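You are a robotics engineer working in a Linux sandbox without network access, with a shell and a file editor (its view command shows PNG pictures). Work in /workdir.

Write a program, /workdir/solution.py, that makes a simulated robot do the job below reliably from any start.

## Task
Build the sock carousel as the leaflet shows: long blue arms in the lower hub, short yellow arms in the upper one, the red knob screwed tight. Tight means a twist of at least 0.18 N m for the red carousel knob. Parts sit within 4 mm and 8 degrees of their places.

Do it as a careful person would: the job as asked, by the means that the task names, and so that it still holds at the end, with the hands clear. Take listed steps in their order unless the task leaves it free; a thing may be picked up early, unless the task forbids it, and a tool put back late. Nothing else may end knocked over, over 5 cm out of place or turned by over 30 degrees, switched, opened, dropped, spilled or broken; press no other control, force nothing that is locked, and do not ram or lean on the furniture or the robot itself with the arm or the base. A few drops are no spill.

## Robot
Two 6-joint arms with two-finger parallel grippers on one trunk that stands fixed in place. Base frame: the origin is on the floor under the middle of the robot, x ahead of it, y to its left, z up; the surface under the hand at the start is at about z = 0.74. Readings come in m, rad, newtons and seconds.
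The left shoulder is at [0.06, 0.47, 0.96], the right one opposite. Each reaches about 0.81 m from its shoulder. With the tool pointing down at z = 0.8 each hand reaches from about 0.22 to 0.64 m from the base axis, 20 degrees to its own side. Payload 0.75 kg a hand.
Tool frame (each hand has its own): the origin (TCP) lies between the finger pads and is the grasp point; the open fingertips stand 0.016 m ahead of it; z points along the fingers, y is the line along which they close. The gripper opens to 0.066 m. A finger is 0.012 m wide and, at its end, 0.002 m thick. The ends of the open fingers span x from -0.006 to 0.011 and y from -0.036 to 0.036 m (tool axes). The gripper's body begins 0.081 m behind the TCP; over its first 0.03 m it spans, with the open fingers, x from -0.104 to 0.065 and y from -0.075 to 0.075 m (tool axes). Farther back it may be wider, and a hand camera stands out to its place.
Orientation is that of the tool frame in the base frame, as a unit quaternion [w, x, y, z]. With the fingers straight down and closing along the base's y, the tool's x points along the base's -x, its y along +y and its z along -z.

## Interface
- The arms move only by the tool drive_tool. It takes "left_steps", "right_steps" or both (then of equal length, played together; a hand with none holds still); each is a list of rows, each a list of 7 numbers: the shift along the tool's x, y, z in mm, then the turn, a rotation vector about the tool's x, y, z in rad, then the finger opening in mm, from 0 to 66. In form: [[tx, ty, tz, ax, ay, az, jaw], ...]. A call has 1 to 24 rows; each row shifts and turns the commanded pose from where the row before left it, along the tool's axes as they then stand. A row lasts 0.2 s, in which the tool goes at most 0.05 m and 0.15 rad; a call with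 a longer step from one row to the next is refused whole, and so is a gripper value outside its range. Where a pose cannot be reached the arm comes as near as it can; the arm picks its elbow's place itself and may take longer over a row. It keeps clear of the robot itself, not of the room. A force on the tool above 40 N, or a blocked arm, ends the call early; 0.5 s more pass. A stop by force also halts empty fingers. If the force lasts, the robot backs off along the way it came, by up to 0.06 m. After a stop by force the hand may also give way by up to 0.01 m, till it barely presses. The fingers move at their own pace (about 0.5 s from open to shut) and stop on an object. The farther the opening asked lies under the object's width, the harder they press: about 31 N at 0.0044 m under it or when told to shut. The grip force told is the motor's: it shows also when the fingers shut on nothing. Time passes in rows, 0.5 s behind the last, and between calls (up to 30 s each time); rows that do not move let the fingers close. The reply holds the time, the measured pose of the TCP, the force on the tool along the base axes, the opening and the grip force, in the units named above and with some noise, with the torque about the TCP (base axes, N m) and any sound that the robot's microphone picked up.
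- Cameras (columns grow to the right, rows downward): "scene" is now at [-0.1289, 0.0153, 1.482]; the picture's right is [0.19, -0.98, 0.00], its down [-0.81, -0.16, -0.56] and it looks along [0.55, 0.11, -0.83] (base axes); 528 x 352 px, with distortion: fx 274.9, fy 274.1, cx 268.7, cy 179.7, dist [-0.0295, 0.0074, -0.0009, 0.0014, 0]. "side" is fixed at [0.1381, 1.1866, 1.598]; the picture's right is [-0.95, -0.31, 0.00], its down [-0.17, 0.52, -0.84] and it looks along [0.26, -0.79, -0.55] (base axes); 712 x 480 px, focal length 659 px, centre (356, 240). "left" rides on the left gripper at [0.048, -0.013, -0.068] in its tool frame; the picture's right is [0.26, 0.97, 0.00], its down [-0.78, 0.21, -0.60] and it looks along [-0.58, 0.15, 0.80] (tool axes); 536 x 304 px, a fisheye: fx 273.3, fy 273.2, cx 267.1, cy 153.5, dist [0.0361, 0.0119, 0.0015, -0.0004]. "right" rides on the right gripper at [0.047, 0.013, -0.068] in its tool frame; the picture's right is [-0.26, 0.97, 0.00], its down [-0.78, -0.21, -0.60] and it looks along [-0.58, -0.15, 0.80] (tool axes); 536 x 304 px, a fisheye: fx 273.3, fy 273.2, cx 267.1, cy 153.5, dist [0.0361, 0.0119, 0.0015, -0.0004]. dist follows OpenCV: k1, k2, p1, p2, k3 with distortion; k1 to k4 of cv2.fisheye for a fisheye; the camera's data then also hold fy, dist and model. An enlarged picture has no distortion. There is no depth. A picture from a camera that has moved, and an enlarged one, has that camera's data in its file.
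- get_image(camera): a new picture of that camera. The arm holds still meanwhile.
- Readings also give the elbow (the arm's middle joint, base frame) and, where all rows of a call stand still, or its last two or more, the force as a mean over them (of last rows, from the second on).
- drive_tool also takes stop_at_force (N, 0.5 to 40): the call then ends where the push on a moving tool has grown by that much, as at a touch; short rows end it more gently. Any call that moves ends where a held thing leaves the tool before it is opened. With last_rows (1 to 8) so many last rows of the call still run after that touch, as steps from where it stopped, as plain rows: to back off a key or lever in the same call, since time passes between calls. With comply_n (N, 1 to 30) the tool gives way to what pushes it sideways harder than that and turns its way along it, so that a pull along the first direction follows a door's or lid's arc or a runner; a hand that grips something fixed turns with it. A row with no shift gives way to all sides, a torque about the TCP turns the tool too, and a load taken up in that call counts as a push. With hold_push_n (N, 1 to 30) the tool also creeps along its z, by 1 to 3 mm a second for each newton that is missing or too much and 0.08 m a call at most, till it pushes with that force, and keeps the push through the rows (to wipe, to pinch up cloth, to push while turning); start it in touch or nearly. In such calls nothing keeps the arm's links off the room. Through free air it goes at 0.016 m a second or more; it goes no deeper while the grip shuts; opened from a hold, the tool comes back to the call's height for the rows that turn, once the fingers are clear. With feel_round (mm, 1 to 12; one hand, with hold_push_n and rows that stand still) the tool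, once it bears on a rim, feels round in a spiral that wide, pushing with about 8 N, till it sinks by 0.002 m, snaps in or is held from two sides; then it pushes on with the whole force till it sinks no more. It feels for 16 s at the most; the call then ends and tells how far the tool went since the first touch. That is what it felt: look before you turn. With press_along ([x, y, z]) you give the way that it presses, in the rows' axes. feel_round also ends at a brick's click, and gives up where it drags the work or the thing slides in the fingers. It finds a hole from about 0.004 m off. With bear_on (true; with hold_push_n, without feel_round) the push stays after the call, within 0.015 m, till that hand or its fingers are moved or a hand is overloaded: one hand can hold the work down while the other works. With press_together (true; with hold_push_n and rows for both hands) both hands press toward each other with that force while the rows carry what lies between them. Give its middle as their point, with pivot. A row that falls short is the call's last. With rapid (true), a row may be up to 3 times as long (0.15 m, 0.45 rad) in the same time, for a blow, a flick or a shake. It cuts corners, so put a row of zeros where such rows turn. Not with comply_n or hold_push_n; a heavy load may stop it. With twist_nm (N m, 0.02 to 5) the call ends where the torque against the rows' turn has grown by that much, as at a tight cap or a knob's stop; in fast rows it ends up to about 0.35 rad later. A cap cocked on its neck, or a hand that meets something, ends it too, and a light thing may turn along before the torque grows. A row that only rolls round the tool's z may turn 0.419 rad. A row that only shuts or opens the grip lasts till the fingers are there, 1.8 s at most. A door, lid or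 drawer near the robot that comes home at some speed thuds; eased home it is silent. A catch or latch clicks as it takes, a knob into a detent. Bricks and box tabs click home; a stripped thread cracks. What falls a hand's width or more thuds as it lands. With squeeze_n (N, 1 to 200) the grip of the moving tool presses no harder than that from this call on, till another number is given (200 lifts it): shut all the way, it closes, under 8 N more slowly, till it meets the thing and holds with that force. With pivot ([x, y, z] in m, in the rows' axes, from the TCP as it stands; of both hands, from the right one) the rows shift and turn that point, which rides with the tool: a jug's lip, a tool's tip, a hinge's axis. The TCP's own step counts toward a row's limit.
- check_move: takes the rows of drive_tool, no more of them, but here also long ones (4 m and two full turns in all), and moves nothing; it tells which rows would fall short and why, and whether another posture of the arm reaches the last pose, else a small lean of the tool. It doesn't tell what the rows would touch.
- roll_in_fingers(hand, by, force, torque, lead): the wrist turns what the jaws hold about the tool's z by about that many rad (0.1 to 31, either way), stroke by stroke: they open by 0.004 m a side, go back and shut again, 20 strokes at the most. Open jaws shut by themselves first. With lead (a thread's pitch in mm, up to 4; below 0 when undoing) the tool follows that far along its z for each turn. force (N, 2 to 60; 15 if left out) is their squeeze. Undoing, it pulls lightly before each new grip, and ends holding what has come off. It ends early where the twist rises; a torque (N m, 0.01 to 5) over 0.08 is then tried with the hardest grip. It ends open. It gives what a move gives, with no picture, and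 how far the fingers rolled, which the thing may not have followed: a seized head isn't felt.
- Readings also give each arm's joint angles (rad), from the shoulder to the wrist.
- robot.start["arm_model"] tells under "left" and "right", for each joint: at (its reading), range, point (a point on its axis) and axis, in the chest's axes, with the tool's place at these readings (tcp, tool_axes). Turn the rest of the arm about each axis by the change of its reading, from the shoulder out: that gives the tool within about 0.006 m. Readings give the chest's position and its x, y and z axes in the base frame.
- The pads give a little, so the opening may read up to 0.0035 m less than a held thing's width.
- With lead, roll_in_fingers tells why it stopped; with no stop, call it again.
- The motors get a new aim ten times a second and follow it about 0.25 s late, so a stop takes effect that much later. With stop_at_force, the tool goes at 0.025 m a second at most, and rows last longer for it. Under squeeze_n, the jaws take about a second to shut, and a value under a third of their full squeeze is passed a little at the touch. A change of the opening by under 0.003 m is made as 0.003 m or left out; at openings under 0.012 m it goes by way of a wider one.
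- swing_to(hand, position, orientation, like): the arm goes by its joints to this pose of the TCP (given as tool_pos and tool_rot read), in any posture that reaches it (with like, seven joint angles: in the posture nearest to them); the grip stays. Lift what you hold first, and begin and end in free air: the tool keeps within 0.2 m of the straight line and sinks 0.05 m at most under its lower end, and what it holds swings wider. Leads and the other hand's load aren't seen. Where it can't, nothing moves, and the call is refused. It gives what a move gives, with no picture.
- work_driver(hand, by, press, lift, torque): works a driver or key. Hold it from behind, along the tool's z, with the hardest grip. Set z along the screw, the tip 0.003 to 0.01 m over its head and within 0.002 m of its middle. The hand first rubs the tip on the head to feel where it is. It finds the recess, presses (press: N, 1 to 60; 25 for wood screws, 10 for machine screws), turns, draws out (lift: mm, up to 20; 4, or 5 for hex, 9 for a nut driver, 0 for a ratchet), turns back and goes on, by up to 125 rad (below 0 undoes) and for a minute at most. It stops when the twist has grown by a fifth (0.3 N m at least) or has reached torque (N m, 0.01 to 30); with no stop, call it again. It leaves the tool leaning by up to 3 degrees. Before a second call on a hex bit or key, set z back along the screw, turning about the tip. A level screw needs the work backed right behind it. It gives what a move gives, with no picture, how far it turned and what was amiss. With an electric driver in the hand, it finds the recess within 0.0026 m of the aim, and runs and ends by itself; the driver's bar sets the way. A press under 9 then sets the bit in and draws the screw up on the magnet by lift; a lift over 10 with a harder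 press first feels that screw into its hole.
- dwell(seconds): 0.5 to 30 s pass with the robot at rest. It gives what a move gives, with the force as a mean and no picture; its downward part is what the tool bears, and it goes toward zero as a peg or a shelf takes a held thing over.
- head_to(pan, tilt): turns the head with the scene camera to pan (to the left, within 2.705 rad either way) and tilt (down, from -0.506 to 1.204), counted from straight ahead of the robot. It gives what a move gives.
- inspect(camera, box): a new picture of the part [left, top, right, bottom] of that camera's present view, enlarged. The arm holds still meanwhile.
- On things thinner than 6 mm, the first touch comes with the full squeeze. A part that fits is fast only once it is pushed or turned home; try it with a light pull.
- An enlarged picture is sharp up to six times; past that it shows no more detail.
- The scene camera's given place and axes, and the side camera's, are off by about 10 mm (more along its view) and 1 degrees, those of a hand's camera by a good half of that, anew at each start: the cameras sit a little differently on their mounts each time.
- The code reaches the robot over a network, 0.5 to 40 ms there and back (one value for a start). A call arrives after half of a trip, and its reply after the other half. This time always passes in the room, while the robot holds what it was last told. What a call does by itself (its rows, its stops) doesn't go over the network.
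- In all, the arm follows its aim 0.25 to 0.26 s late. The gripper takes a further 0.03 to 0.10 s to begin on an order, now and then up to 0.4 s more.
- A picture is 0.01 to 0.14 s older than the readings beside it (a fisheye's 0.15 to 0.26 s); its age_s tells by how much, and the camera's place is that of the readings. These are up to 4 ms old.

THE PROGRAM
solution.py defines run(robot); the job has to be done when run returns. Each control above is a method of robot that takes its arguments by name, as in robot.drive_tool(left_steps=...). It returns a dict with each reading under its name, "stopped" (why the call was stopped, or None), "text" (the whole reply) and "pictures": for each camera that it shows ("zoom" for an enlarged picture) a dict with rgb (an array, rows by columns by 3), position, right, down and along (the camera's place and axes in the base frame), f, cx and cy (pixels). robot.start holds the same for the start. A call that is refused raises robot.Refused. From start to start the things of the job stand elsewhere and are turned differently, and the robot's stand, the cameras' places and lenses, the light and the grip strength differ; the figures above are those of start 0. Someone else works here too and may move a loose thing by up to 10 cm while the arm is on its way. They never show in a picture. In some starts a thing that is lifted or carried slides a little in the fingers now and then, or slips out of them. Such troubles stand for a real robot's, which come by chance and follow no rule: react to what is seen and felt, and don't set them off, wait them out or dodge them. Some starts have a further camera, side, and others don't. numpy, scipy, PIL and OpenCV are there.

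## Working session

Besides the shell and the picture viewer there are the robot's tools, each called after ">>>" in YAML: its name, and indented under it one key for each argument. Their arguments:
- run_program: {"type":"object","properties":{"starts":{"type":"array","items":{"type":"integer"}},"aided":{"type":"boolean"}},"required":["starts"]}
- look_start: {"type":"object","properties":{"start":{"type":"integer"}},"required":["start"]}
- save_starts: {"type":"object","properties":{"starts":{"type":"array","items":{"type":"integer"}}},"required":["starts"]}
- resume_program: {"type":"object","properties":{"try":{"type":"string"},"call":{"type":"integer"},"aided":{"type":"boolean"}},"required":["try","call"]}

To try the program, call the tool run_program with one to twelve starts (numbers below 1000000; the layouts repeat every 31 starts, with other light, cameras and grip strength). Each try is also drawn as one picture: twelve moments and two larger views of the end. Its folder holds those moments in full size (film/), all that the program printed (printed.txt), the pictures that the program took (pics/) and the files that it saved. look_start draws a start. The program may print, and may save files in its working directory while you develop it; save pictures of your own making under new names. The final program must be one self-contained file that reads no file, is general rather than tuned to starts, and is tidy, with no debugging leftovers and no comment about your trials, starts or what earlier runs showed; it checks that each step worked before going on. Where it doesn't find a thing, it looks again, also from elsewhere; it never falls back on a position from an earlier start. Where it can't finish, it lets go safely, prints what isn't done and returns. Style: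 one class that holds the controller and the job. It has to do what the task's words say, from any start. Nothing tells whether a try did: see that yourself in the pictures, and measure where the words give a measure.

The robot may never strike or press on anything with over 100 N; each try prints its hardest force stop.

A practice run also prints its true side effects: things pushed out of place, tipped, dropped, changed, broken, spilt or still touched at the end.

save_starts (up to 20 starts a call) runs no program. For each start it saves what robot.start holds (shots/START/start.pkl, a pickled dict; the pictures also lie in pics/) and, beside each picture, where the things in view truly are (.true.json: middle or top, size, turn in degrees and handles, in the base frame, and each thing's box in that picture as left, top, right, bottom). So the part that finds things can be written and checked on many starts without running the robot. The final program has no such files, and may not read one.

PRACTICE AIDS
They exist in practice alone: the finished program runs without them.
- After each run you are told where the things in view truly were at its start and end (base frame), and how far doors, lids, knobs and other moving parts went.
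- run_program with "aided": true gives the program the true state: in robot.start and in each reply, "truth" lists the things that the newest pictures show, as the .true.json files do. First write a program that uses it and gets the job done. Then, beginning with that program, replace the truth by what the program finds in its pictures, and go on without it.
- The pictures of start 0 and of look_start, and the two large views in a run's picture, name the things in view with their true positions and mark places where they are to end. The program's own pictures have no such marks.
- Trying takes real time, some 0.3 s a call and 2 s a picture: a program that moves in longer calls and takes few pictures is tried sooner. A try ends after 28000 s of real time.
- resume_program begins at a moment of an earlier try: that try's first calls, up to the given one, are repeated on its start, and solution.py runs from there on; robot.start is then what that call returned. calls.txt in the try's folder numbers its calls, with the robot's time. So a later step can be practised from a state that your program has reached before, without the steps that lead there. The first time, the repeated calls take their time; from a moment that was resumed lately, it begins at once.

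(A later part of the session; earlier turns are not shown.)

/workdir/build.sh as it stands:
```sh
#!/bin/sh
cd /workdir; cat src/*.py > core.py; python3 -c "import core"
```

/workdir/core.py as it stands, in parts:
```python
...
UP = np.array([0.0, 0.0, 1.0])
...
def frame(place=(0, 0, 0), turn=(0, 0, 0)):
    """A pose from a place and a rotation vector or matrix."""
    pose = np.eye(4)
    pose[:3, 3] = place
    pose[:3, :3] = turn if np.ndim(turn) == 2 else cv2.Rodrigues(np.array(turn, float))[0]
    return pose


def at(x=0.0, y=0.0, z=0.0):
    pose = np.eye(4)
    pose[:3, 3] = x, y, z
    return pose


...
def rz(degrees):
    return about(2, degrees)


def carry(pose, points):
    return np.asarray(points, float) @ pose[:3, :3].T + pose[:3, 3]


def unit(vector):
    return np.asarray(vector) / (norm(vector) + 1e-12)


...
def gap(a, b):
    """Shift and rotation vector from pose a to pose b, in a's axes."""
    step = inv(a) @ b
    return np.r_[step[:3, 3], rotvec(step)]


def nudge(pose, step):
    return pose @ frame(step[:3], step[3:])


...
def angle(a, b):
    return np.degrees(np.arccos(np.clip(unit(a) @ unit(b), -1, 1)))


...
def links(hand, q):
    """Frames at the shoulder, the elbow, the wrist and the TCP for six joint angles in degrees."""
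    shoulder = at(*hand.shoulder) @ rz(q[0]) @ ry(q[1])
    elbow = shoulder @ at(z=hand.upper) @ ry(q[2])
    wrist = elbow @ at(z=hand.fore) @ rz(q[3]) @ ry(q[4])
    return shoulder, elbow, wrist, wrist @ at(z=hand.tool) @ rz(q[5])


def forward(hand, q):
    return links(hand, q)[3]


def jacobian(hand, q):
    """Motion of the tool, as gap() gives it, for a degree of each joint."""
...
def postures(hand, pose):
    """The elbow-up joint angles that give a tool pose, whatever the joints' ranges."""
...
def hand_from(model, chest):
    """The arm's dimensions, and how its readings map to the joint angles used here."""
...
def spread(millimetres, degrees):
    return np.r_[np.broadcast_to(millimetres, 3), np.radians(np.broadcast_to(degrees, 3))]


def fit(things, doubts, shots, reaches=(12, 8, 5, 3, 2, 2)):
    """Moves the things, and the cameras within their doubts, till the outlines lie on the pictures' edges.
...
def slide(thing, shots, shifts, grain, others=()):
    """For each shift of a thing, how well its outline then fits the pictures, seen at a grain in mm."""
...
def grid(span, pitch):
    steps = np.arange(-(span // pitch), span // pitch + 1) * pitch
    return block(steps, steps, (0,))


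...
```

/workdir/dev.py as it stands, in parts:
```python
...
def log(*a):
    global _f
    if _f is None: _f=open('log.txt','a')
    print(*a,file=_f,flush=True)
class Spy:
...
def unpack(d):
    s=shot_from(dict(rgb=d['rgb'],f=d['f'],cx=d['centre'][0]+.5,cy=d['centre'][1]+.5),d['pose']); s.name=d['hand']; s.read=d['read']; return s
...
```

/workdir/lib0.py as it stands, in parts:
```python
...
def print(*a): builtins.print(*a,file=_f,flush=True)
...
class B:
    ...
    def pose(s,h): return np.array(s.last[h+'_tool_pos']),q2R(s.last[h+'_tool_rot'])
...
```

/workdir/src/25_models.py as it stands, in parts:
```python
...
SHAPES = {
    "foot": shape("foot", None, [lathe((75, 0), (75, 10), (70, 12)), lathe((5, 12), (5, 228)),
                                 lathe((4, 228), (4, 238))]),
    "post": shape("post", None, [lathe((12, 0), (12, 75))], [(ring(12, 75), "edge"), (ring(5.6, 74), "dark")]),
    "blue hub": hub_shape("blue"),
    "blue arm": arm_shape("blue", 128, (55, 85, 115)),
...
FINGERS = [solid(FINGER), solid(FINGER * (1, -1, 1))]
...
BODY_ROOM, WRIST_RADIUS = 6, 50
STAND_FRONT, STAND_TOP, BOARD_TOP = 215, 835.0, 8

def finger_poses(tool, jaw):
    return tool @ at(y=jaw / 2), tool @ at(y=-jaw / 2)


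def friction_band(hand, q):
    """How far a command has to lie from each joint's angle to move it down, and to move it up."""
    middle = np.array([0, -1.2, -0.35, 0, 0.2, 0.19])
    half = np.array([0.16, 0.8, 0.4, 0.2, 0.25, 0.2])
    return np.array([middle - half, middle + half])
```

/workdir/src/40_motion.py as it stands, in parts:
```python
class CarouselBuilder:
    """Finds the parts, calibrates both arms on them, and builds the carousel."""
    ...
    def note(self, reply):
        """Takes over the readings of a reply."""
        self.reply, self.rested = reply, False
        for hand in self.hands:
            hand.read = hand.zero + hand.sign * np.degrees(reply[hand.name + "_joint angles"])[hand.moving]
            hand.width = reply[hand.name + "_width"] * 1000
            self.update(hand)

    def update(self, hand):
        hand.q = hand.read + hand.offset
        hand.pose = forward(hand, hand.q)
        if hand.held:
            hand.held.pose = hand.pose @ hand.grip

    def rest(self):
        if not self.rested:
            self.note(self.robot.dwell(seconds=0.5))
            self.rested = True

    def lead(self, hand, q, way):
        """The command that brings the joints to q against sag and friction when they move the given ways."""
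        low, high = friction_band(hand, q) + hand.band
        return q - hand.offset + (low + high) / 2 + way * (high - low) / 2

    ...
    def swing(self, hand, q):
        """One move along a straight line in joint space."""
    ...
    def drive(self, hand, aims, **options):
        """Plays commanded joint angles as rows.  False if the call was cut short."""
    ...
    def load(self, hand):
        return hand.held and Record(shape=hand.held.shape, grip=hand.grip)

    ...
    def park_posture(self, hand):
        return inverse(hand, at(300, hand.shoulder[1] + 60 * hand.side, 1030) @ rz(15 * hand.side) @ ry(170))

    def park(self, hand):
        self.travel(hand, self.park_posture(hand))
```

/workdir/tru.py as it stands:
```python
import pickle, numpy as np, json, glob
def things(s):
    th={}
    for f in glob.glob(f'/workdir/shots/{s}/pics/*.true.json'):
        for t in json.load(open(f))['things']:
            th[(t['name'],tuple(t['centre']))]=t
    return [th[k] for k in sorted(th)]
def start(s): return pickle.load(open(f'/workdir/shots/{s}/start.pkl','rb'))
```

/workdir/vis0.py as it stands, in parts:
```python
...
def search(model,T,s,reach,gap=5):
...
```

```bash
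cd /workdir; cat > solution.py <<'E'
import sys; sys.path.insert(0,'/workdir')
from dev import *
import tru
def run(robot):
    r=Spy(robot); b=CarouselBuilder(r); h=b.left
    for k in b.hands: b.swing(k,k.q)
    b.park(b.right)
    np.set_printoptions(precision=2)
    def show(tag): 
        g=gap(P0,h.pose); R=P0[:3,:3]; log(tag,h.q-a,R@g[:3],np.degrees(R@g[3:]),b.reply['time'])
    q=np.array([-40,10,100,-30,40,30.]); b.swing(h,q); b.rest(); a=h.aim; P0=forward(h,a)
    for k in range(6): b.drive(h,[a]); show('zero')
    for ax in(2,1):
        d=P0[:3,:3].T@np.eye(3)[ax]*(-1 if ax==2 else 1)
        for k in range(12): b.note(r.drive_tool(left_steps=[[*(d*0.7).tolist(),0,0,0,66]])); show('shift%d'%ax)
    b.lead=lambda h,q,w:q
    for k in list(range(1,9))+list(range(7,-3,-1)):
        b.swing(h,a+np.array([.06,.25,.15,.1,.1,.1])*k); show('swing %d'%k)
    log(b.reply['text'])
    log(r.check_move(left_steps=[[0,0,1,0,0,0,66]])['text'])
E
```

```text
(no output)
```

>>> run_program:
  starts: [2]

```text
start 2: the program ran to its end; ended at 40 s after 54 calls; force stops 0; side effects: none; picture: runs/010_start2/film.png
truly, at the start (base frame, m): carousel foot middle [0.487, -0.034, 0.859], turned 88.0 degrees; blue hub middle [0.361, 0.418, 0.757], turned 67.0 degrees; long blue peg arm middle [0.554, 0.457, 0.759], turned 170.0 degrees; long blue peg arm middle [0.568, 0.365, 0.768], turned 0.0 degrees; long blue peg arm middle [0.568, 0.325, 0.768], turned 0.0 degrees; long blue peg arm middle [0.568, 0.285, 0.768], turned 0.0 degrees; long blue peg arm middle [0.572, 0.205, 0.763], turned -139.0 degrees; yellow hub middle [0.445, -0.292, 0.76], turned -87.0 degrees; short yellow peg arm middle [0.556, -0.206, 0.768], turned 3.0 degrees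; short yellow peg arm middle [0.559, -0.246, 0.768], turned 3.0 degrees; short yellow peg arm middle [0.561, -0.286, 0.768], turned 3.0 degrees; short yellow peg arm middle [0.563, -0.326, 0.768], turned 3.0 degrees; short yellow peg arm middle [0.565, -0.366, 0.768], turned 3.0 degrees; white carousel post middle [0.336, 0.315, 0.777], turned 128.0 degrees; white flanged spool middle [0.352, -0.161, 0.768], turned -35.0 degrees; teal hub cover middle [0.446, -0.365, 0.761], turned 86.0 degrees
truly, at the end (base frame, m): carousel foot middle [0.487, -0.034, 0.859], turned 88.0 degrees; blue hub middle [0.361, 0.418, 0.757], turned 67.0 degrees; long blue peg arm middle [0.554, 0.457, 0.759], turned 170.0 degrees; long blue peg arm middle [0.568, 0.365, 0.768], turned 0.0 degrees; long blue peg arm middle [0.568, 0.325, 0.768], turned 0.0 degrees; long blue peg arm middle [0.568, 0.285, 0.768], turned 0.0 degrees; long blue peg arm middle [0.572, 0.205, 0.763], turned -139.0 degrees; yellow hub middle [0.445, -0.292, 0.76], turned -87.0 degrees; short yellow peg arm middle [0.556, -0.206, 0.768], turned 3.0 degrees; short yellow peg arm middle [0.559, -0.246, 0.768], turned 3.0 degrees; short yellow peg arm middle [0.561, -0.286, 0.768], turned 3.0 degrees; short yellow peg arm middle [0.563, -0.326, 0.768], turned 3.0 degrees; short yellow peg arm middle [0.565, -0.366, 0.768], turned 3.0 degrees; white carousel post middle [0.336, 0.315, 0.777], turned 128.0 degrees; white flanged spool middle [0.352, -0.161, 0.768], turned -35.0 degrees; teal hub cover middle [0.446, -0.365, 0.761], turned 86.0 degrees
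```

```bash
cd /workdir; cat runs/010_start2/log.txt
```

```text
zero [-0.04  1.9   0.06  0.05  0.42  0.27] [ -0.42  -0.69 -15.6 ] [ 1.52  1.63 -0.47] 6.9
zero [-0.04  1.9   0.11  0.05  0.42  0.27] [ -0.62  -0.52 -15.99] [ 1.56  1.68 -0.47] 7.6
zero [-0.04  1.9   0.11  0.05  0.3   0.27] [ -0.26  -0.62 -15.83] [ 1.51  1.59 -0.41] 8.3
zero [-0.04  1.9   0.11  0.05  0.3   0.27] [ -0.26  -0.62 -15.83] [ 1.51  1.59 -0.41] 9.0
zero [0.01 1.9  0.11 0.05 0.3  0.27] [  0.07  -0.32 -15.83] [ 1.51  1.59 -0.35] 9.7
zero [0.01 1.84 0.11 0.05 0.3  0.27] [  0.04  -0.3  -15.39] [ 1.47  1.55 -0.35] 10.4
shift2 [ 0.01  1.84  0.11 -0.07  0.3   0.44] [ -0.07  -0.5  -15.27] [ 1.43  1.51 -0.45] 11.2
shift2 [ 0.01  1.84  0.23 -0.18  0.25  0.44] [ -0.4   -0.41 -15.84] [ 1.39  1.63 -0.38] 11.9
shift2 [ 0.01  1.84  0.23 -0.18  0.13  0.55] [ -0.05  -0.5  -15.68] [ 1.37  1.47 -0.42] 12.6
shift2 [ 0.01  1.84  0.34 -0.24 -0.1   0.55] [  0.21  -0.46 -16.07] [ 1.3   1.42 -0.29] 13.3
shift2 [ 0.01  1.84  0.34 -0.24 -0.1   0.55] [  0.21  -0.46 -16.07] [ 1.3   1.42 -0.29] 14.0
shift2 [ 0.01  1.73  0.51 -0.47 -0.27  0.78] [ -0.14  -0.44 -15.87] [ 1.15  1.33 -0.31] 14.7
shift2 [ 0.01  1.73  0.51 -0.47 -0.38  0.84] [  0.22  -0.53 -15.71] [ 1.11  1.21 -0.3 ] 15.4
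shift2 [ 0.01  1.73  0.63 -0.58 -0.5   0.96] [  0.07  -0.48 -16.21] [ 1.08  1.21 -0.29] 16.1
shift2 [ 0.01  1.73  0.63 -0.64 -0.56  1.07] [  0.19  -0.63 -16.07] [ 1.04  1.13 -0.34] 16.8
shift2 [ 0.01  1.73  0.74 -0.75 -0.79  1.18] [  0.4   -0.67 -16.4 ] [ 0.96  1.04 -0.27] 17.5
shift2 [ 0.01  1.73  0.91 -0.87 -0.96  1.36] [  0.23  -0.49 -17.2 ] [ 0.95  1.01 -0.28] 18.2
shift2 [ 0.01  1.73  0.91 -0.87 -0.96  1.36] [  0.23  -0.49 -17.2 ] [ 0.95  1.01 -0.28] 19.0
shift1 [ 0.01  1.73  1.14 -0.98 -0.96  1.59] [ -0.68  -0.02 -18.63] [ 1.06  1.11 -0.42] 19.7
shift1 [ 0.13  1.73  1.14 -1.04 -0.96  1.64] [ -0.07   0.48 -18.57] [ 1.03  1.11 -0.33] 20.4
shift1 [ 0.36  1.73  1.32 -1.27 -0.96  2.04] [  0.44   1.77 -19.49] [ 1.06  1.15 -0.33] 21.1
shift1 [ 0.36  1.61  1.32 -1.27 -0.96  2.04] [  0.38   1.82 -18.61] [ 0.98  1.06 -0.33] 21.8
shift1 [ 0.36  1.61  1.54 -1.27 -0.96  2.04] [ -0.44   2.49 -20.15] [ 1.13  1.23 -0.33] 22.5
shift1 [ 0.53  1.61  1.6  -1.38 -0.96  2.33] [  0.24   3.35 -20.42] [ 1.14  1.18 -0.34] 23.2
shift1 [ 0.53  1.61  1.6  -1.38 -0.96  2.33] [  0.24   3.35 -20.42] [ 1.14  1.18 -0.34] 23.9
shift1 [ 0.53  1.61  1.72 -1.44 -0.96  2.33] [ -0.22   3.59 -21.13] [ 1.17  1.3  -0.32] 24.6
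shift1 [ 0.76  1.61  1.72 -1.56 -0.96  2.73] [  0.99   4.58 -21.  ] [ 1.17  1.13 -0.36] 25.4
shift1 [ 0.82  1.61  1.95 -1.56 -0.96  2.73] [  0.49   5.55 -22.54] [ 1.31  1.31 -0.31] 26.1
shift1 [ 0.93  1.5   2.   -1.67 -0.96  2.85] [  0.78   6.15 -21.93] [ 1.22  1.27 -0.24] 26.8
shift1 [ 1.05  1.5   2.   -1.67 -0.96  2.96] [  1.43   6.75 -21.93] [ 1.24  1.2  -0.22] 27.5
swing 1 [ 0.24  1.5   1.14  0.16 -0.16  0.38] [ -0.93   3.87 -19.2 ] [ 1.82  1.59 -0.03] 28.2
swing 2 [0.24 1.5  0.91 0.22 0.02 0.38] [ -0.6    3.44 -17.95] [ 1.79  1.51 -0.13] 28.9
swing 3 [0.24 1.5  0.91 0.22 0.02 0.27] [ -0.6    3.44 -17.95] [ 1.77  1.58 -0.05] 29.6
swing 4 [0.24 1.5  0.91 0.45 0.02 0.27] [ -0.38   3.84 -18.19] [ 1.93  1.44 -0.12] 30.4
swing 5 [0.24 1.5  0.91 0.45 0.65 0.55] [ -2.33   4.37 -19.06] [ 2.26  1.76 -0.64] 31.1
swing 6 [0.36 1.73 1.03 0.33 0.65 1.07] [ -2.08   5.   -21.44] [ 2.5   1.79 -0.89] 31.8
swing 7 [0.42 1.9  1.03 0.96 0.82 0.84] [ -1.61   6.5  -23.63] [ 3.09  1.82 -0.95] 32.5
swing 8 [0.42 1.9  1.43 0.85 0.7  1.24] [ -2.82   7.39 -26.02] [ 3.29  1.87 -1.18] 33.2
swing 7 [0.42 2.02 1.43 0.85 0.82 0.96] [ -3.13   7.45 -27.03] [ 3.35  2.22 -1.01] 33.9
swing 6 [0.42 2.02 1.43 0.85 0.7  0.55] [ -2.77   7.35 -26.88] [ 3.22  2.37 -0.64] 34.6
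swing 5 [0.42 2.02 1.43 0.74 0.65 0.55] [ -2.7    7.09 -26.69] [ 3.12  2.39 -0.57] 35.3
swing 4 [0.36 2.02 1.32 0.74 0.65 0.38] [ -2.61   6.46 -25.93] [ 3.01  2.4  -0.49] 36.0
swing 3 [0.36 2.02 1.2  0.45 0.65 0.55] [ -2.46   5.6  -24.87] [ 2.76  2.38 -0.53] 36.8
swing 2 [ 0.13  1.9   1.03  0.74  0.53 -0.36] [ -2.57   4.37 -23.01] [ 2.56  2.43 -0.08] 37.5
swing 1 [0.13 1.9  0.91 0.33 0.53 0.04] [ -2.54   3.32 -21.83] [ 2.28  2.35 -0.26] 38.2
swing 0 [0.13 1.9  0.74 0.22 0.53 0.04] [ -2.04   2.61 -20.56] [ 2.08  2.29 -0.23] 38.9
swing -1 [ 0.13  1.73  0.63  0.22  0.02 -0.02] [ -0.12   1.91 -17.77] [1.67 1.7  0.06] 39.6
swing -2 [-0.04  1.5   0.46  0.33  0.02 -0.65] [ -0.53   0.83 -14.98] [1.37 1.7  0.34] 40.3
time: 40.3
left_tool_pos: [0.3555, 0.1399, 1.0019]
left_tool_rot: [0.231, 0.411, 0.851, -0.233]
left_contact_force: [1.6, -0.6, -5.4]
left_wrist_torque: [-0.01, 0.04, 0.05]
left_width: 0.0659
left_grasp_force: 0.0
left_joint angles: [0.696, -0.03, 0.0, 1.95, 0.522, 0.698, -0.52]
left_elbow: [0.0988, 0.437, 1.2619]
right_tool_pos: [0.2967, -0.5292, 1.0337]
right_tool_rot: [0.092, 0.133, 0.987, -0.013]
right_contact_force: [2.1, -0.3, -0.3]
right_wrist_torque: [0.01, 0.0, -0.01]
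right_width: 0.0659
right_grasp_force: 0.0
right_joint angles: [-0.241, -0.503, 0.0, 2.145, -0.007, 1.312, 0.026]
right_elbow: [-0.0299, -0.448, 1.2519]
chest position: [0.0001, 0.0001, 0.9599]
chest axes: [[1.0, 0.0, 0.0], [0.0, 1.0, 0.0], [0.0, 0.0, 1.0]]
head pan, tilt: [0.194, 0.805]
TEXT 54 check_move every row is in reach
every row is in reach
```

```bash
cd /workdir; cat > solution.py <<'E'
import sys; sys.path.insert(0,'/workdir')
from dev import *
import tru
def run(robot):
    r=Spy(robot); b=CarouselBuilder(r); h=b.left
    for k in b.hands: b.swing(k,k.q)
    b.park(b.right)
    np.set_printoptions(precision=2)
    def show(tag): 
        g=gap(P0,h.pose); log(tag,h.q-a,g[:3],np.degrees(g[3:]),np.array(b.reply['left_tool_pos'])*1000-h.pose[:3,3])
    q=np.array([-40,10,100,-30,40,30.]); b.swing(h,q); b.rest(); a=h.q; P0=h.pose
    for tag,rows in(('z',[[0,0,0,0,0,.003,66]]),('x',[[0,0,0,.003,0,0,66]]),('y4',[[0,0,0,0,.00075,0,66]]*4),('z+still',[[0,0,0,0,0,-.003,66]]+[[0,0,0,0,0,0,66]]*3),('z.01',[[0,0,0,0,0,.01,66]])):
        for k in range(10): b.note(r.drive_tool(left_steps=rows)); show(tag)
E
```

```text
(no output)
```

>>> run_program:
  starts: [2]

```text
start 2: the program ran to its end; ended at 54 s after 55 calls; force stops 0; side effects: none; picture: runs/011_start2/film.png
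truly, at the start (base frame, m): carousel foot middle [0.487, -0.034, 0.859], turned 88.0 degrees; blue hub middle [0.361, 0.418, 0.757], turned 67.0 degrees; long blue peg arm middle [0.554, 0.457, 0.759], turned 170.0 degrees; long blue peg arm middle [0.568, 0.365, 0.768], turned 0.0 degrees; long blue peg arm middle [0.568, 0.325, 0.768], turned 0.0 degrees; long blue peg arm middle [0.568, 0.285, 0.768], turned 0.0 degrees; long blue peg arm middle [0.572, 0.205, 0.763], turned -139.0 degrees; yellow hub middle [0.445, -0.292, 0.76], turned -87.0 degrees; short yellow peg arm middle [0.556, -0.206, 0.768], turned 3.0 degrees; short yellow peg arm middle [0.559, -0.246, 0.768], turned 3.0 degrees; short yellow peg arm middle [0.561, -0.286, 0.768], turned 3.0 degrees; short yellow peg arm middle [0.563, -0.326, 0.768], turned 3.0 degrees; short yellow peg arm middle [0.565, -0.366, 0.768], turned 3.0 degrees; white carousel post middle [0.336, 0.315, 0.777], turned 128.0 degrees; white flanged spool middle [0.352, -0.161, 0.768], turned -35.0 degrees; teal hub cover middle [0.446, -0.365, 0.761], turned 86.0 degrees
truly, at the end (base frame, m): carousel foot middle [0.487, -0.034, 0.859], turned 88.0 degrees; blue hub middle [0.361, 0.418, 0.757], turned 67.0 degrees; long blue peg arm middle [0.554, 0.457, 0.759], turned 170.0 degrees; long blue peg arm middle [0.568, 0.365, 0.768], turned 0.0 degrees; long blue peg arm middle [0.568, 0.325, 0.768], turned 0.0 degrees; long blue peg arm middle [0.568, 0.285, 0.768], turned 0.0 degrees; long blue peg arm middle [0.572, 0.205, 0.763], turned -139.0 degrees; yellow hub middle [0.445, -0.292, 0.76], turned -87.0 degrees; short yellow peg arm middle [0.556, -0.206, 0.768], turned 3.0 degrees; short yellow peg arm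 middle [0.559, -0.246, 0.768], turned 3.0 degrees; short yellow peg arm middle [0.561, -0.286, 0.768], turned 3.0 degrees; short yellow peg arm middle [0.563, -0.326, 0.768], turned 3.0 degrees; short yellow peg arm middle [0.565, -0.366, 0.768], turned 3.0 degrees; white carousel post middle [0.336, 0.315, 0.777], turned 128.0 degrees; white flanged spool middle [0.352, -0.161, 0.768], turned -35.0 degrees; teal hub cover middle [0.446, -0.365, 0.761], turned 86.0 degrees
```

```bash
cd /workdir; cat runs/011_start2/log.txt
```

```text
z [0. 0. 0. 0. 0. 0.] [0. 0. 0.] [0. 0. 0.] [ 0.03 -0.37 -0.02]
z [ 0.    0.    0.    0.   -0.11  0.  ] [-0.34  0.2  -0.  ] [-0.06 -0.1   0.  ] [-0.42 -0.17 -0.18]
z [ 0.    0.    0.06  0.17 -0.11  0.  ] [0.29 0.54 0.17] [-0.15  0.01  0.11] [-0.19  0.06  0.09]
z [ 0.06  0.    0.06 -0.11 -0.11  0.57] [-0.04  0.42  0.06] [-0.02 -0.09  0.42] [-0.25 -0.13  0.18]
z [ 0.06  0.    0.06  0.11 -0.11  0.57] [0.22 0.86 0.06] [-0.15 -0.02  0.6 ] [-0.26 -0.03  0.23]
z [ 0.06 -0.06  0.06  0.11 -0.11  0.57] [-0.    0.76 -0.31] [-0.16 -0.07  0.62] [-0.23  0.04 -0.21]
z [ 0.06 -0.06  0.06  0.11 -0.11  0.57] [-0.    0.76 -0.31] [-0.16 -0.07  0.62] [-0.23  0.04 -0.11]
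z [ 0.06 -0.06  0.06  0.11 -0.11  0.57] [-0.    0.76 -0.31] [-0.16 -0.07  0.62] [-0.23  0.04  0.09]
z [ 0.06 -0.06  0.06  0.11  0.    1.32] [ 0.34  0.56 -0.31] [-0.1   0.03  1.36] [-0.08 -0.16  0.45]
z [ 0.06 -0.06  0.17  0.11 -0.17  1.6 ] [0.69 0.88 0.03] [-0.17 -0.01  1.61] [-0.01 -0.25  0.88]
x [ 0.06 -0.06  0.17  0.29 -0.17  1.32] [0.89 1.21 0.03] [-0.27  0.05  1.45] [ 0.03 -0.15  0.86]
x [ 0.06 -0.17  0.17 -0.23 -0.17  1.66] [-0.15  0.01 -0.71] [ 0.   -0.24  1.44] [ 0.08 -0.2   0.14]
x [ 0.06 -0.17  0.17 -0.23 -0.17  1.66] [-0.15  0.01 -0.71] [ 0.   -0.24  1.44] [ 0.08 -0.1   0.24]
x [ 0.06 -0.17  0.17 -0.23 -0.17  1.66] [-0.15  0.01 -0.71] [ 0.   -0.24  1.44] [ 0.08 -0.1   0.24]
x [ 0.4  -0.17  0.17 -1.43 -0.17  3.21] [-1.58  0.28 -1.38] [ 0.45 -0.72  1.8 ] [-0.19 -0.48  0.23]
x [ 0.4  -0.17  0.17 -1.43 -0.17  3.21] [-1.58  0.28 -1.38] [ 0.45 -0.72  1.8 ] [-0.29 -0.38  0.23]
x [ 0.57 -0.17  0.17 -1.83  0.23  3.5 ] [-0.89  0.06 -1.72] [ 0.79 -0.56  1.65] [-0.07  0.03  0.62]
x [ 0.57 -0.17  0.17 -1.89  0.23  3.5 ] [-0.96 -0.05 -1.72] [ 0.82 -0.58  1.61] [-0.12  0.13  0.55]
x [ 0.69 -0.29  0.17 -1.89  0.29  3.5 ] [-1.23  0.5  -2.68] [ 0.77 -0.66  1.56] [-0.33 -0.06 -0.35]
x [ 0.86 -0.29  0.17 -2.52  1.03  4.3 ] [ 0.15 -0.83 -3.04] [ 1.43 -0.31  1.76] [-0.12 -0.19 -0.3 ]
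y4 [ 0.97 -0.29  0.17 -2.69  1.03  4.58] [-0.07 -0.31 -3.27] [ 1.45 -0.4   1.82] [-0.22 -0.37  0.  ]
y4 [ 0.97 -0.29  0.06 -2.69  1.03  4.47] [-0.93 -0.31 -3.61] [ 1.44 -0.5   1.75] [-0.32 -0.25 -0.17]
y4 [ 0.97 -0.29  0.06 -2.69  1.03  4.47] [-0.93 -0.31 -3.61] [ 1.44 -0.5   1.75] [-0.22 -0.35  0.23]
y4 [ 0.97 -0.29  0.   -2.01  1.72  3.61] [ 1.52 -0.29 -3.77] [1.43 0.27 1.43] [ 0.33 -0.23  0.64]
y4 [ 0.97 -0.29 -0.11 -2.01  1.72  3.61] [ 0.66 -0.29 -4.11] [1.42 0.17 1.47] [ 0.22 -0.01  0.37]
y4 [ 0.86 -0.29 -0.34 -1.43  1.83  2.98] [-0.   -0.24 -4.55] [1.19 0.29 1.44] [-0.09 -0.1   0.34]
y4 [ 0.86 -0.29 -0.4  -1.43  1.83  2.98] [-0.43 -0.25 -4.72] [1.18 0.23 1.46] [-0.19 -0.14  0.36]
y4 [ 0.86 -0.29 -0.4  -1.43  1.89  2.98] [-0.26 -0.35 -4.72] [1.22 0.28 1.46] [ 0.29 -0.28  0.63]
y4 [ 0.86 -0.29 -0.52 -1.43  1.89  2.98] [-1.12 -0.36 -5.06] [1.2  0.17 1.5 ] [-0.01 -0.16  0.26]
y4 [ 0.86 -0.29 -0.63 -1.43  2.23  2.86] [-0.97 -1.01 -5.42] [1.37 0.36 1.43] [-0.12  0.08  0.04]
z+still [ 0.86 -0.29 -0.63 -1.43  2.23  2.86] [-0.97 -1.01 -5.42] [1.37 0.36 1.43] [ 0.08 -0.12  0.44]
z+still [ 0.86 -0.29 -1.15 -0.63  2.98  2.01] [-1.61 -0.79 -6.99] [1.24 0.8  1.34] [0.05 0.03 0.18]
z+still [ 0.86 -0.29 -1.2  -0.63  2.98  2.01] [-2.04 -0.79 -7.16] [1.23 0.75 1.36] [-0.05 -0.01  0.1 ]
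z+still [ 0.86 -0.29 -1.2  -0.52  2.98  1.38] [-1.89 -0.56 -7.16] [1.16 0.8  0.82] [-0.06 -0.22  0.33]
z+still [ 0.86 -0.29 -1.2  -0.52  2.98  1.38] [-1.89 -0.56 -7.16] [1.16 0.8  0.82] [ 0.04 -0.32  0.43]
z+still [ 0.86 -0.29 -1.2  -0.52  2.98  1.38] [-1.89 -0.56 -7.16] [1.16 0.8  0.82] [-0.06 -0.62  0.73]
z+still [ 0.8  -0.29 -1.32 -0.52  2.98  1.38] [-2.75 -0.99 -7.39] [1.18 0.7  0.9 ] [-0.13 -0.    0.06]
z+still [ 0.8  -0.29 -1.32 -0.52  2.98  0.92] [-2.75 -0.99 -7.39] [1.17 0.71 0.44] [-0.03 -0.1   0.06]
z+still [ 0.8  -0.29 -1.32 -0.52  2.92  0.92] [-2.92 -0.89 -7.39] [1.14 0.66 0.44] [-0.21 -0.16  0.08]
z+still [ 0.8  -0.29 -1.32 -0.63  2.92  0.57] [-3.06 -1.13 -7.39] [1.21 0.62 0.01] [-0.09 -0.14  0.05]
z.01 [ 0.8  -0.29 -1.32 -0.63  2.92  1.32] [-3.06 -1.13 -7.39] [1.21 0.61 0.76] [-0.09 -0.24  0.15]
z.01 [ 0.8  -0.29 -1.32 -0.69  2.92  2.06] [-3.13 -1.24 -7.39] [1.25 0.59 1.46] [-0.13 -0.34  0.28]
z.01 [ 0.8  -0.29 -1.32 -0.69  2.92  2.29] [-3.13 -1.24 -7.39] [1.25 0.58 1.69] [ 0.07 -0.34  0.28]
z.01 [ 0.8  -0.29 -1.32 -0.92  2.81  3.09] [-3.76 -1.5  -7.39] [1.32 0.4  2.32] [-0.16 -0.02  0.07]
z.01 [ 0.8  -0.29 -1.32 -1.03  2.81  4.01] [-3.9  -1.74 -7.4 ] [1.39 0.34 3.16] [-0.15 -0.01  0.03]
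z.01 [ 0.8  -0.29 -1.32 -0.4   2.81  3.67] [-3.12 -0.45 -7.38] [1.03 0.58 3.28] [-0.38 -0.27  0.06]
z.01 [ 0.8  -0.29 -1.32 -0.4   2.81  4.41] [-3.12 -0.45 -7.38] [1.04 0.57 4.02] [-0.38 -0.27  0.06]
z.01 [ 0.8  -0.29 -1.32 -0.4   2.81  5.1 ] [-3.12 -0.45 -7.38] [1.04 0.56 4.71] [-0.38 -0.37  0.16]
z.01 [ 0.8  -0.29 -1.32 -0.52  2.81  5.79] [-3.26 -0.68 -7.38] [1.11 0.51 5.31] [-0.26 -0.26  0.13]
z.01 [ 0.8  -0.29 -1.32 -0.52  2.81  6.47] [-3.26 -0.68 -7.38] [1.11 0.51 6.  ] [-0.36 -0.36  0.13]
```

```bash
cd /workdir; python3 - <<'E'
from dev import *
import tru,re
class R: start=tru.start(2)
b=CarouselBuilder(R); h=b.left
Q=np.array([[float(x) for x in re.search(r'\[(.*?)\]',l).group(1).split()] for l in open('runs/011_start2/log.txt') if l[0] in 'xyz'])
q=np.array([-40,10,100,-30,40,30.]); q0=b.park_posture(h)
aim=b.lead(h,q,np.clip((q-h.q)/0.3,-1,1)); P=forward(h,aim); Ps=[P]
for v in([0,0,.003],[.003,0,0],[0,.003,0],[0,0,-.003],[0,0,.01]):
    for k in range(10): P=P@frame(turn=v); Ps.append(P)
Rm=lambda P: Rotation.from_matrix(P[:3,:3])
def axes(P,i,j,d):
    a=unit(P[:3,i].round(d)); c=P[:3,j].round(d); c=unit(c-a*(a@c)); M=np.zeros((3,3)); M[:,i]=a; M[:,j]=c; k=3-i-j; M[:,k]=np.cross(M[:,(k+1)%3],M[:,(k+2)%3]); return M
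H={'none':lambda P:P[:3,:3],'quat2':lambda P:Rotation.from_quat(Rm(P).as_quat().round(2)).as_matrix(),'rv':lambda P:Rotation.from_rotvec(Rm(P).as_rotvec().round(2)).as_matrix(),'zy':lambda P:axes(P,2,1,2),'zx':lambda P:axes(P,2,0,2),'mat':lambda P:Rotation.from_matrix(P[:3,:3].round(2)).as_matrix()}
for e in('xyz','XYZ','zyz','ZYZ','ZXY','ZXZ'):
    H[e]=lambda P,e=e:Rotation.from_euler(e,Rm(P).as_euler(e).round(2)).as_matrix()
    H[e+'deg']=lambda P,e=e:Rotation.from_euler(e,Rm(P).as_euler(e,degrees=True).round(0),degrees=True).as_matrix()
for n,f in H.items():
    C=np.array([min(postures(h,frame(P[:3,3],f(P))),key=lambda x:abs(x-aim).max()) for P in Ps]); s=C[0].copy(); S=[]; half=np.array([.14,1,.4,.17,.3,.12])
    for c in C[1:]: s=np.clip(s,c-half,c+half); S.append(s-C[0])
    d=np.diff(np.array(S)-Q,axis=0)[:,3:]; print(n,d.std(0))
E
```

```text
none [0.26 0.19 0.37]
quat2 [0.59 0.31 0.73]
rv [0.41 0.28 0.55]
zy [0.46 0.27 0.63]
zx [0.46 0.27 0.59]
mat [0.37 0.21 0.5 ]
xyz [0.49 0.28 0.69]
xyzdeg [0.7  0.35 0.92]
XYZ [0.28 0.24 0.37]
XYZdeg [0.48 0.33 0.61]
zyz [0.39 0.26 0.5 ]
zyzdeg [0.47 0.28 0.63]
ZYZ [0.39 0.26 0.5 ]
ZYZdeg [0.47 0.28 0.63]
ZXY [0.37 0.23 0.45]
ZXYdeg [0.5  0.35 0.63]
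ZXZ [0.38 0.27 0.49]
ZXZdeg [0.47 0.28 0.63]
```

```bash
cd /workdir; cat > t5.py <<'E'
from dev import *
import tru,re
class R: start=tru.start(2)
b=CarouselBuilder(R); h=b.left
Q=np.array([[float(x) for x in re.search(r'\[(.*?)\]',l).group(1).split()] for l in open('runs/011_start2/log.txt') if l[0] in 'xyz'])
q=np.array([-40,10,100,-30,40,30.])
aim=b.lead(h,q,np.clip((q-h.q)/0.3,-1,1)); P=forward(h,aim); Ps=[P]
for v in([0,0,.003],[.003,0,0],[0,.003,0],[0,0,-.003],[0,0,.01]):
    for k in range(10): P=P@frame(turn=v); Ps.append(P)
RR=Rotation.from_matrix(np.array(Ps)[:,:3,:3]); G=Rotation.create_group('O')
Ji=inv(jacobian(h,aim)); res=[]
def score(R2):
    C=(Ji[:,3:]@(RR[0].inv()*R2).as_rotvec().T).T; s=C[0].copy(); S=[]; half=np.array([.14,1,.4,.17,.3,.12])
    for c in C[1:]: s=np.clip(s,c-half,c+half); S.append(s-C[0])
    return np.diff(np.array(S)-Q,axis=0)[:,3:].std(0)
print(score(RR))
for gi,g in enumerate(G):
    X=RR*g
    for st in(.01,.02,np.radians(.5),np.radians(1),.005):
        rd=lambda a:(a/st).round()*st
        for e in('xyz','xzy','yxz','yzx','zxy','zyx','zyz','xyx','yxy'): res.append((score(Rotation.from_euler(e,rd(X.as_euler(e)))*g.inv()),e,gi,st))
        res.append((score(Rotation.from_rotvec(rd(X.as_rotvec()))*g.inv()),'rv',gi,st)); res.append((score(Rotation.from_quat(rd(X.as_quat()))*g.inv()),'q',gi,st))
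res.sort(key=lambda r:norm(r[0]))
for r in res[:12]: print(r)
E
python3 t5.py
```

```text
[0.26 0.19 0.36]
(array([0.23, 0.19, 0.34]), 'yxz', 18, 0.005)
(array([0.23, 0.19, 0.34]), 'xyz', 8, 0.005)
(array([0.23, 0.19, 0.35]), 'yxz', 7, 0.005)
(array([0.24, 0.21, 0.34]), 'xyz', 11, 0.005)
(array([0.23, 0.19, 0.35]), 'yxz', 4, 0.005)
(array([0.25, 0.19, 0.35]), 'xzy', 11, 0.005)
(array([0.25, 0.18, 0.35]), 'zxy', 22, 0.005)
(array([0.24, 0.19, 0.35]), 'zxy', 15, 0.005)
(array([0.23, 0.19, 0.36]), 'xyz', 13, 0.005)
(array([0.25, 0.21, 0.34]), 'xyx', 22, 0.005)
(array([0.25, 0.19, 0.35]), 'xzy', 16, 0.005)
(array([0.25, 0.19, 0.36]), 'xzy', 5, 0.005)
```

```bash
cd /workdir; python3 - <<'E'
from dev import *
import tru
def arms(h,q):
    sh,el,wr,to=links(h,q); out=sh[:3,0]
    f=lambda p,o:(p[:3,3]-o[:3,3])@np.array([np.cos(np.radians(q[0])),np.sin(np.radians(q[0])),0])/1000
    lever=np.cross(to[:3,2],-UP)
    return dict(u=f(el,sh),f=f(wr,el),t=f(to,wr),r3=lever@el[:3,2],r4=lever@wr[:3,1],r5=np.cross(-to[:3,0],-UP)@to[:3,2])
rows=[]
for S in(0,2,5):
    D,V=pickle.load(open(f'runs/008_start{S}/D.pkl','rb')); s=tru.start(S)
    for n,q,aim,d in D:
        h=hand_from(s['arm_model'][n],np.array(s['chest position'])); rows.append((S*2+(n=='left'),arms(h,q),aim-q,d,q))
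for j,use in((0,[]),(1,'uft'),(2,'ft'),(3,['r3']),(4,['r4']),(5,['r5'])):
    R=[r for r in rows if abs(r[3][j])>.25 and abs(r[4][4])>25]
    for w in(-1,1):
        RR=[r for r in R if np.sign(r[3][j])==w]; A=np.array([[1]+[r[1][k] for k in use] for r in RR]); e=np.array([r[2][j] for r in RR]); c=np.linalg.lstsq(A,e,rcond=None)[0]; res=e-A@c
        print(j,w,len(e),c,'rms %.2f'%res.std(),np.array([np.mean([x for x,r in zip(res,RR) if r[0]==g] or [9]) for g in(0,1,4,5,10,11)]))
E
```

```text
0 -1 76 [-0.12] rms 0.12 [-0.02 -0.01  0.01 -0.03  0.02  0.05]
0 1 77 [0.12] rms 0.12 [ 0.02  0.03  0.04  0.01 -0.06 -0.04]
1 -1 29 [-0.25 -4.52 -4.75 -2.26] rms 0.21 [ 0.15 -0.08  0.15 -0.16 -0.12  0.21]
1 1 13 [ 0.16 -1.93 -0.93 -1.05] rms 0.15 [ 0.15  0.02  0.18 -0.1  -0.15 -0.02]
2 -1 75 [-0.14 -2.03 -0.25] rms 0.30 [-0.14  0.1  -0.04 -0.13  0.2  -0.01]
2 1 77 [ 0.29 -0.93 -0.67] rms 0.26 [ 0.09 -0.11 -0.1   0.09  0.07 -0.03]
3 -1 77 [-0.16 -0.46] rms 0.26 [-0.05 -0.05  0.08 -0.12  0.21 -0.07]
3 1 76 [ 0.13 -0.57] rms 0.24 [ 0.1  -0.09  0.03 -0.03  0.06 -0.09]
4 -1 76 [-0.16 -0.24] rms 0.21 [ 0.05 -0.04  0.08 -0.03 -0.09  0.05]
4 1 77 [ 0.27 -0.05] rms 0.20 [-0.05  0.04 -0.    0.01  0.08 -0.1 ]
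5 -1 77 [-0.09 -0.19] rms 0.30 [-0.02  0.07 -0.07  0.05 -0.06  0.03]
5 1 76 [ 0.08 -0.09] rms 0.28 [ 0.04  0.01  0.06 -0.01 -0.16  0.07]
```

```bash
cd /workdir; python3 - <<'E'
p='src/25_models.py'; s=open(p).read()
i=s.index('def friction_band')
s=s[:i]+'''def friction_band(hand, q):
    """How far a command has to lie from each joint's angle to move it down, and to move it up."""
    frames = links(hand, q)
    reaches = np.diff([pose[:3, 3] for pose in frames], axis=0) @ frames[0][:3, 1][[1, 0, 2]] * 0
    return reaches
'''
s=s[:i]+'''def friction_band(hand, q):
    """How far a command has to lie from each joint's angle to move it down, and to move it up."""
    _, elbow, wrist, tool = frames = links(hand, q)
    upper, fore, tip = np.diff([pose[:3, 3] for pose in frames], axis=0) @ rz(q[0])[:3, 0] / 1000
    twist, bend = np.cross(UP, tool[:3, 2]) @ np.c_[elbow[:3, 2], wrist[:3, 1]]
    down = [-0.13, -0.25 - 4.5 * upper - 4.7 * fore - 2.3 * tip, -0.14 - 2 * fore - 0.4 * tip, -0.16, -0.18, -0.1]
    up = [0.13, 0.16 - 1.9 * upper - fore - tip, 0.29 - 0.9 * fore - 0.6 * tip, 0.15, 0.29, 0.1]
    return np.array([down, up]) - (0, 0, 0, 0.5 * twist, 0.15 * bend, 0)
'''
open(p,'w').write(s)
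E
cat > src/55_calibrating.py <<'E'

    # ------------------------------------------------------------------------ calibrating

    def camera(self, hand, read):
        return forward(hand, read + hand.offset) @ hand.mount

    def record(self, thing, shot):
        """Keeps where one picture shows a thing, as seen from the camera."""
        seen = Record(shape=thing.shape, pose=thing.pose)
        still = Record(**{**vars(shot), "doubt": (0.01, 0.001)})
        covariance = fit([seen], [spread(10, 10)], [still], (3, 2))
        if seen.match > 0.6:
            lever = np.eye(6)
            lever[:3, 3:] = np.cross(np.eye(3), carry(inv(seen.pose), shot.pose[:3, 3]))
            covariance += lever @ np.diag(spread(0.2, 0.1) ** 2) @ lever.T
            self.sightings.append(Record(hand=shot.hand, read=shot.read, relative=inv(still.pose) @ seen.pose,
                                         weight=inv(np.linalg.cholesky(covariance)), place=thing.place))

    def calibrate(self):
        """Finds the joint offsets and camera mounts with which all sightings of each thing agree."""
        places = list({id(sighting.place): sighting.place for sighting in self.sightings}.values())
        doubt = np.r_[0.6, 0.6, 0.6, 2, 2, 2, spread(3, 0.5)]
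        scales = np.concatenate([doubt, doubt, *[spread(5, 2)] * len(places)])
        firsts = [place.pose for place in places]

        def apply(values):
            values = values * scales
            for hand, own in zip(self.hands, values[:24].reshape(2, 12)):
                hand.offset, hand.mount = own[:6], nudge(hand.nominal, own[6:])
            for place, first, step in zip(places, firsts, values[24:].reshape(-1, 6)):
                place.pose = nudge(first, step)

        def misses(values):
            apply(values)
            found = [values[:24], values[24:] * 0.01]
            found += [np.r_[place.pose[:2, 2] / 0.002, (place.pose[2, 3] - TABLE) / 2] for place in places if place.flat]
            for sighting in self.sightings:
                miss = sighting.weight @ gap(self.camera(sighting.hand, sighting.read) @ sighting.relative, sighting.place.pose)
                found.append(miss / (1 + miss @ miss / 30) ** 0.4)
            return np.concatenate(found)

        known = [np.r_[hand.offset, gap(hand.nominal, hand.mount)] / doubt for hand in self.hands]
        solution = least_squares(misses, np.concatenate([*known, np.zeros(6 * len(places))]), max_nfev=15, ftol=1e-4)
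        apply(solution.x)
        for hand in self.hands:
            self.update(hand)
        return solution
E
sed -i 's/^STAND_FRONT, STAND_TOP, BOARD_TOP = 215, 835.0, 8/TABLE, STAND_FRONT, STAND_TOP, BOARD_TOP = 740.0, 215, 835.0, 8/' src/25_models.py; ./build.sh
cat > t6.py <<'E'
from dev import *
import tru
def setup(S):
    class R: start=tru.start(S)
    b=CarouselBuilder(R); D,V=pickle.load(open(f'runs/008_start{S}/D.pkl','rb')); shots=[]
    for name,pose,d in V:
        s=unpack(d); s.hand=b.left if s.name=='left' else b.right; s.what=name; s.guess=pose; shots.append(s)
    return b,shots
def refresh(b,shots):
    for s in shots:
        s.pose=b.camera(s.hand,s.read); T=forward(s.hand,s.read+s.hand.offset); s.screens=[(p,f,None) for p,f in zip(finger_poses(T,66),FINGERS)]
if __name__=='__main__':
  for S in(0,2,5):
    b,shots=setup(S); refresh(b,shots)
    for name in('blue hub','yellow hub'):
        ss=[s for s in shots if s.what==name]; t=Record(shape=SHAPES[name],pose=ss[0].guess); t.place=Record(pose=t.pose,flat=False)
        for k,s in enumerate(ss):
            t0=time.time(); refresh(b,[s]); t.pose=t.place.pose; best=(-9,)
            for yaw in(range(0,72,9) if k==0 else [0]):
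                c=Record(shape=t.shape,pose=t.pose@rz(yaw)); G=grid(24,2); sc=slide(c,[s],G,2); best=max(best,(sc.max(),yaw,tuple(G[sc.argmax()])))
            t.pose=at(*best[2])@t.pose@rz(best[1]); fit([t],[spread(10,8)],[s],(20,14,10,6,4,3,2)); 
            if k==0: t.place.pose=t.pose
            b.record(t,s); t1=time.time(); sol=b.calibrate(); 
            if S==0: print(name,k,np.array(best[2]),'%.2f %.2f'%(best[0],t.match),t.place.pose[:3,3],'cost %.1f'%sol.cost,'%.2f %.2f'%(t1-t0,time.time()-t1))
        print(S,name,t.place.pose[:3,3]-ss[0].guess[:3,3],angle(t.place.pose[:3,2],UP),s.hand.offset,gap(s.hand.nominal,s.hand.mount)*[1,1,1,57,57,57],sol.cost)
    pickle.dump([(h.offset,h.mount) for h in b.hands],open(f'cal{S}.pkl','wb'))
E
python3 t6.py
```

```text
blue hub 0 [ 8. 14.  0.] 0.86 0.93 [404.1  456.1  750.73] cost 0.0 0.12 0.01
blue hub 1 [ -8. -22.   0.] 0.83 1.00 [404.1  456.1  750.73] cost 41.3 0.05 0.01
blue hub 2 [-10. -12.   0.] 0.65 0.97 [404.1  456.1  750.73] cost 76.5 0.05 0.02
blue hub 3 [-4. -2.  0.] 0.89 0.92 [404.1  456.1  750.73] cost 106.2 0.05 0.02
blue hub 4 [  0. -18.   0.] 0.86 0.91 [404.1  456.1  750.73] cost 143.3 0.05 0.03
blue hub 5 [-2. -8.  0.] 0.88 1.00 [404.1  456.1  750.73] cost 174.2 0.05 0.03
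blue hub 6 [ -4. -10.   0.] 0.76 0.96 [404.1  456.1  750.73] cost 208.4 0.05 0.04
blue hub 7 [-10.  -2.   0.] 0.68 0.90 [404.1  456.1  750.73] cost 234.6 0.05 0.04
0 blue hub [ 5.1  13.1   2.73] 0.4853165410322953 [ 0. -0. -0.  0. -0.  0.] [-0.  0. -0.  0.  0.  0.] 234.56914869133996
yellow hub 0 [-2.  4.  0.] 0.78 0.96 [ 410.2  -227.92  749.51] cost 234.6 0.12 0.06
yellow hub 1 [2. 0. 0.] 0.89 1.00 [ 410.2  -227.92  749.51] cost 254.5 0.05 0.07
yellow hub 2 [0. 6. 0.] 0.72 0.97 [ 410.2  -227.92  749.51] cost 284.6 0.06 0.07
yellow hub 3 [ 2. -4.  0.] 0.84 1.00 [ 410.2  -227.92  749.51] cost 314.5 0.06 0.08
yellow hub 4 [-4.  2.  0.] 0.84 1.00 [ 410.2  -227.92  749.51] cost 343.2 0.06 0.08
yellow hub 5 [ 8. -4.  0.] 0.89 1.00 [ 410.2  -227.92  749.51] cost 373.5 0.06 0.09
yellow hub 6 [ 8. -2.  0.] 0.74 0.99 [ 410.2  -227.92  749.51] cost 405.5 0.06 0.10
yellow hub 7 [-2.  2.  0.] 0.90 0.96 [ 410.2  -227.92  749.51] cost 418.8 0.05 0.10
0 yellow hub [-2.8   3.08  1.51] 1.3999716806658993 [ 0.  0.  0. -0.  0. -0.] [-0.  0.  0. -0. -0.  0.] 418.77139608249144
2 blue hub [-6.51  4.24  5.52] 9.491489406198443 [ 0.  0.  0. -0.  0. -0.] [-0.  0.  0.  0.  0. -0.] 227.59123049247492
2 yellow hub [  6.97   1.76 -11.8 ] 1.5154165912648663 [ 0. -0. -0.  0. -0.  0.] [ 0. -0. -0.  0.  0.  0.] 419.9828516475862
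5 blue hub [ 15.36  -6.5  -10.24] 12.379418317481772 [ 0. -0. -0. -0. -0.  0.] [-0. -0. -0. -0. -0. -0.] 230.5948957685917
5 yellow hub [-7.9   6.5  -5.02] 3.3778571539696114 [ 0.  0.  0.  0. -0. -0.] [-0.  0.  0. -0.  0.  0.] 442.16297370741927
```

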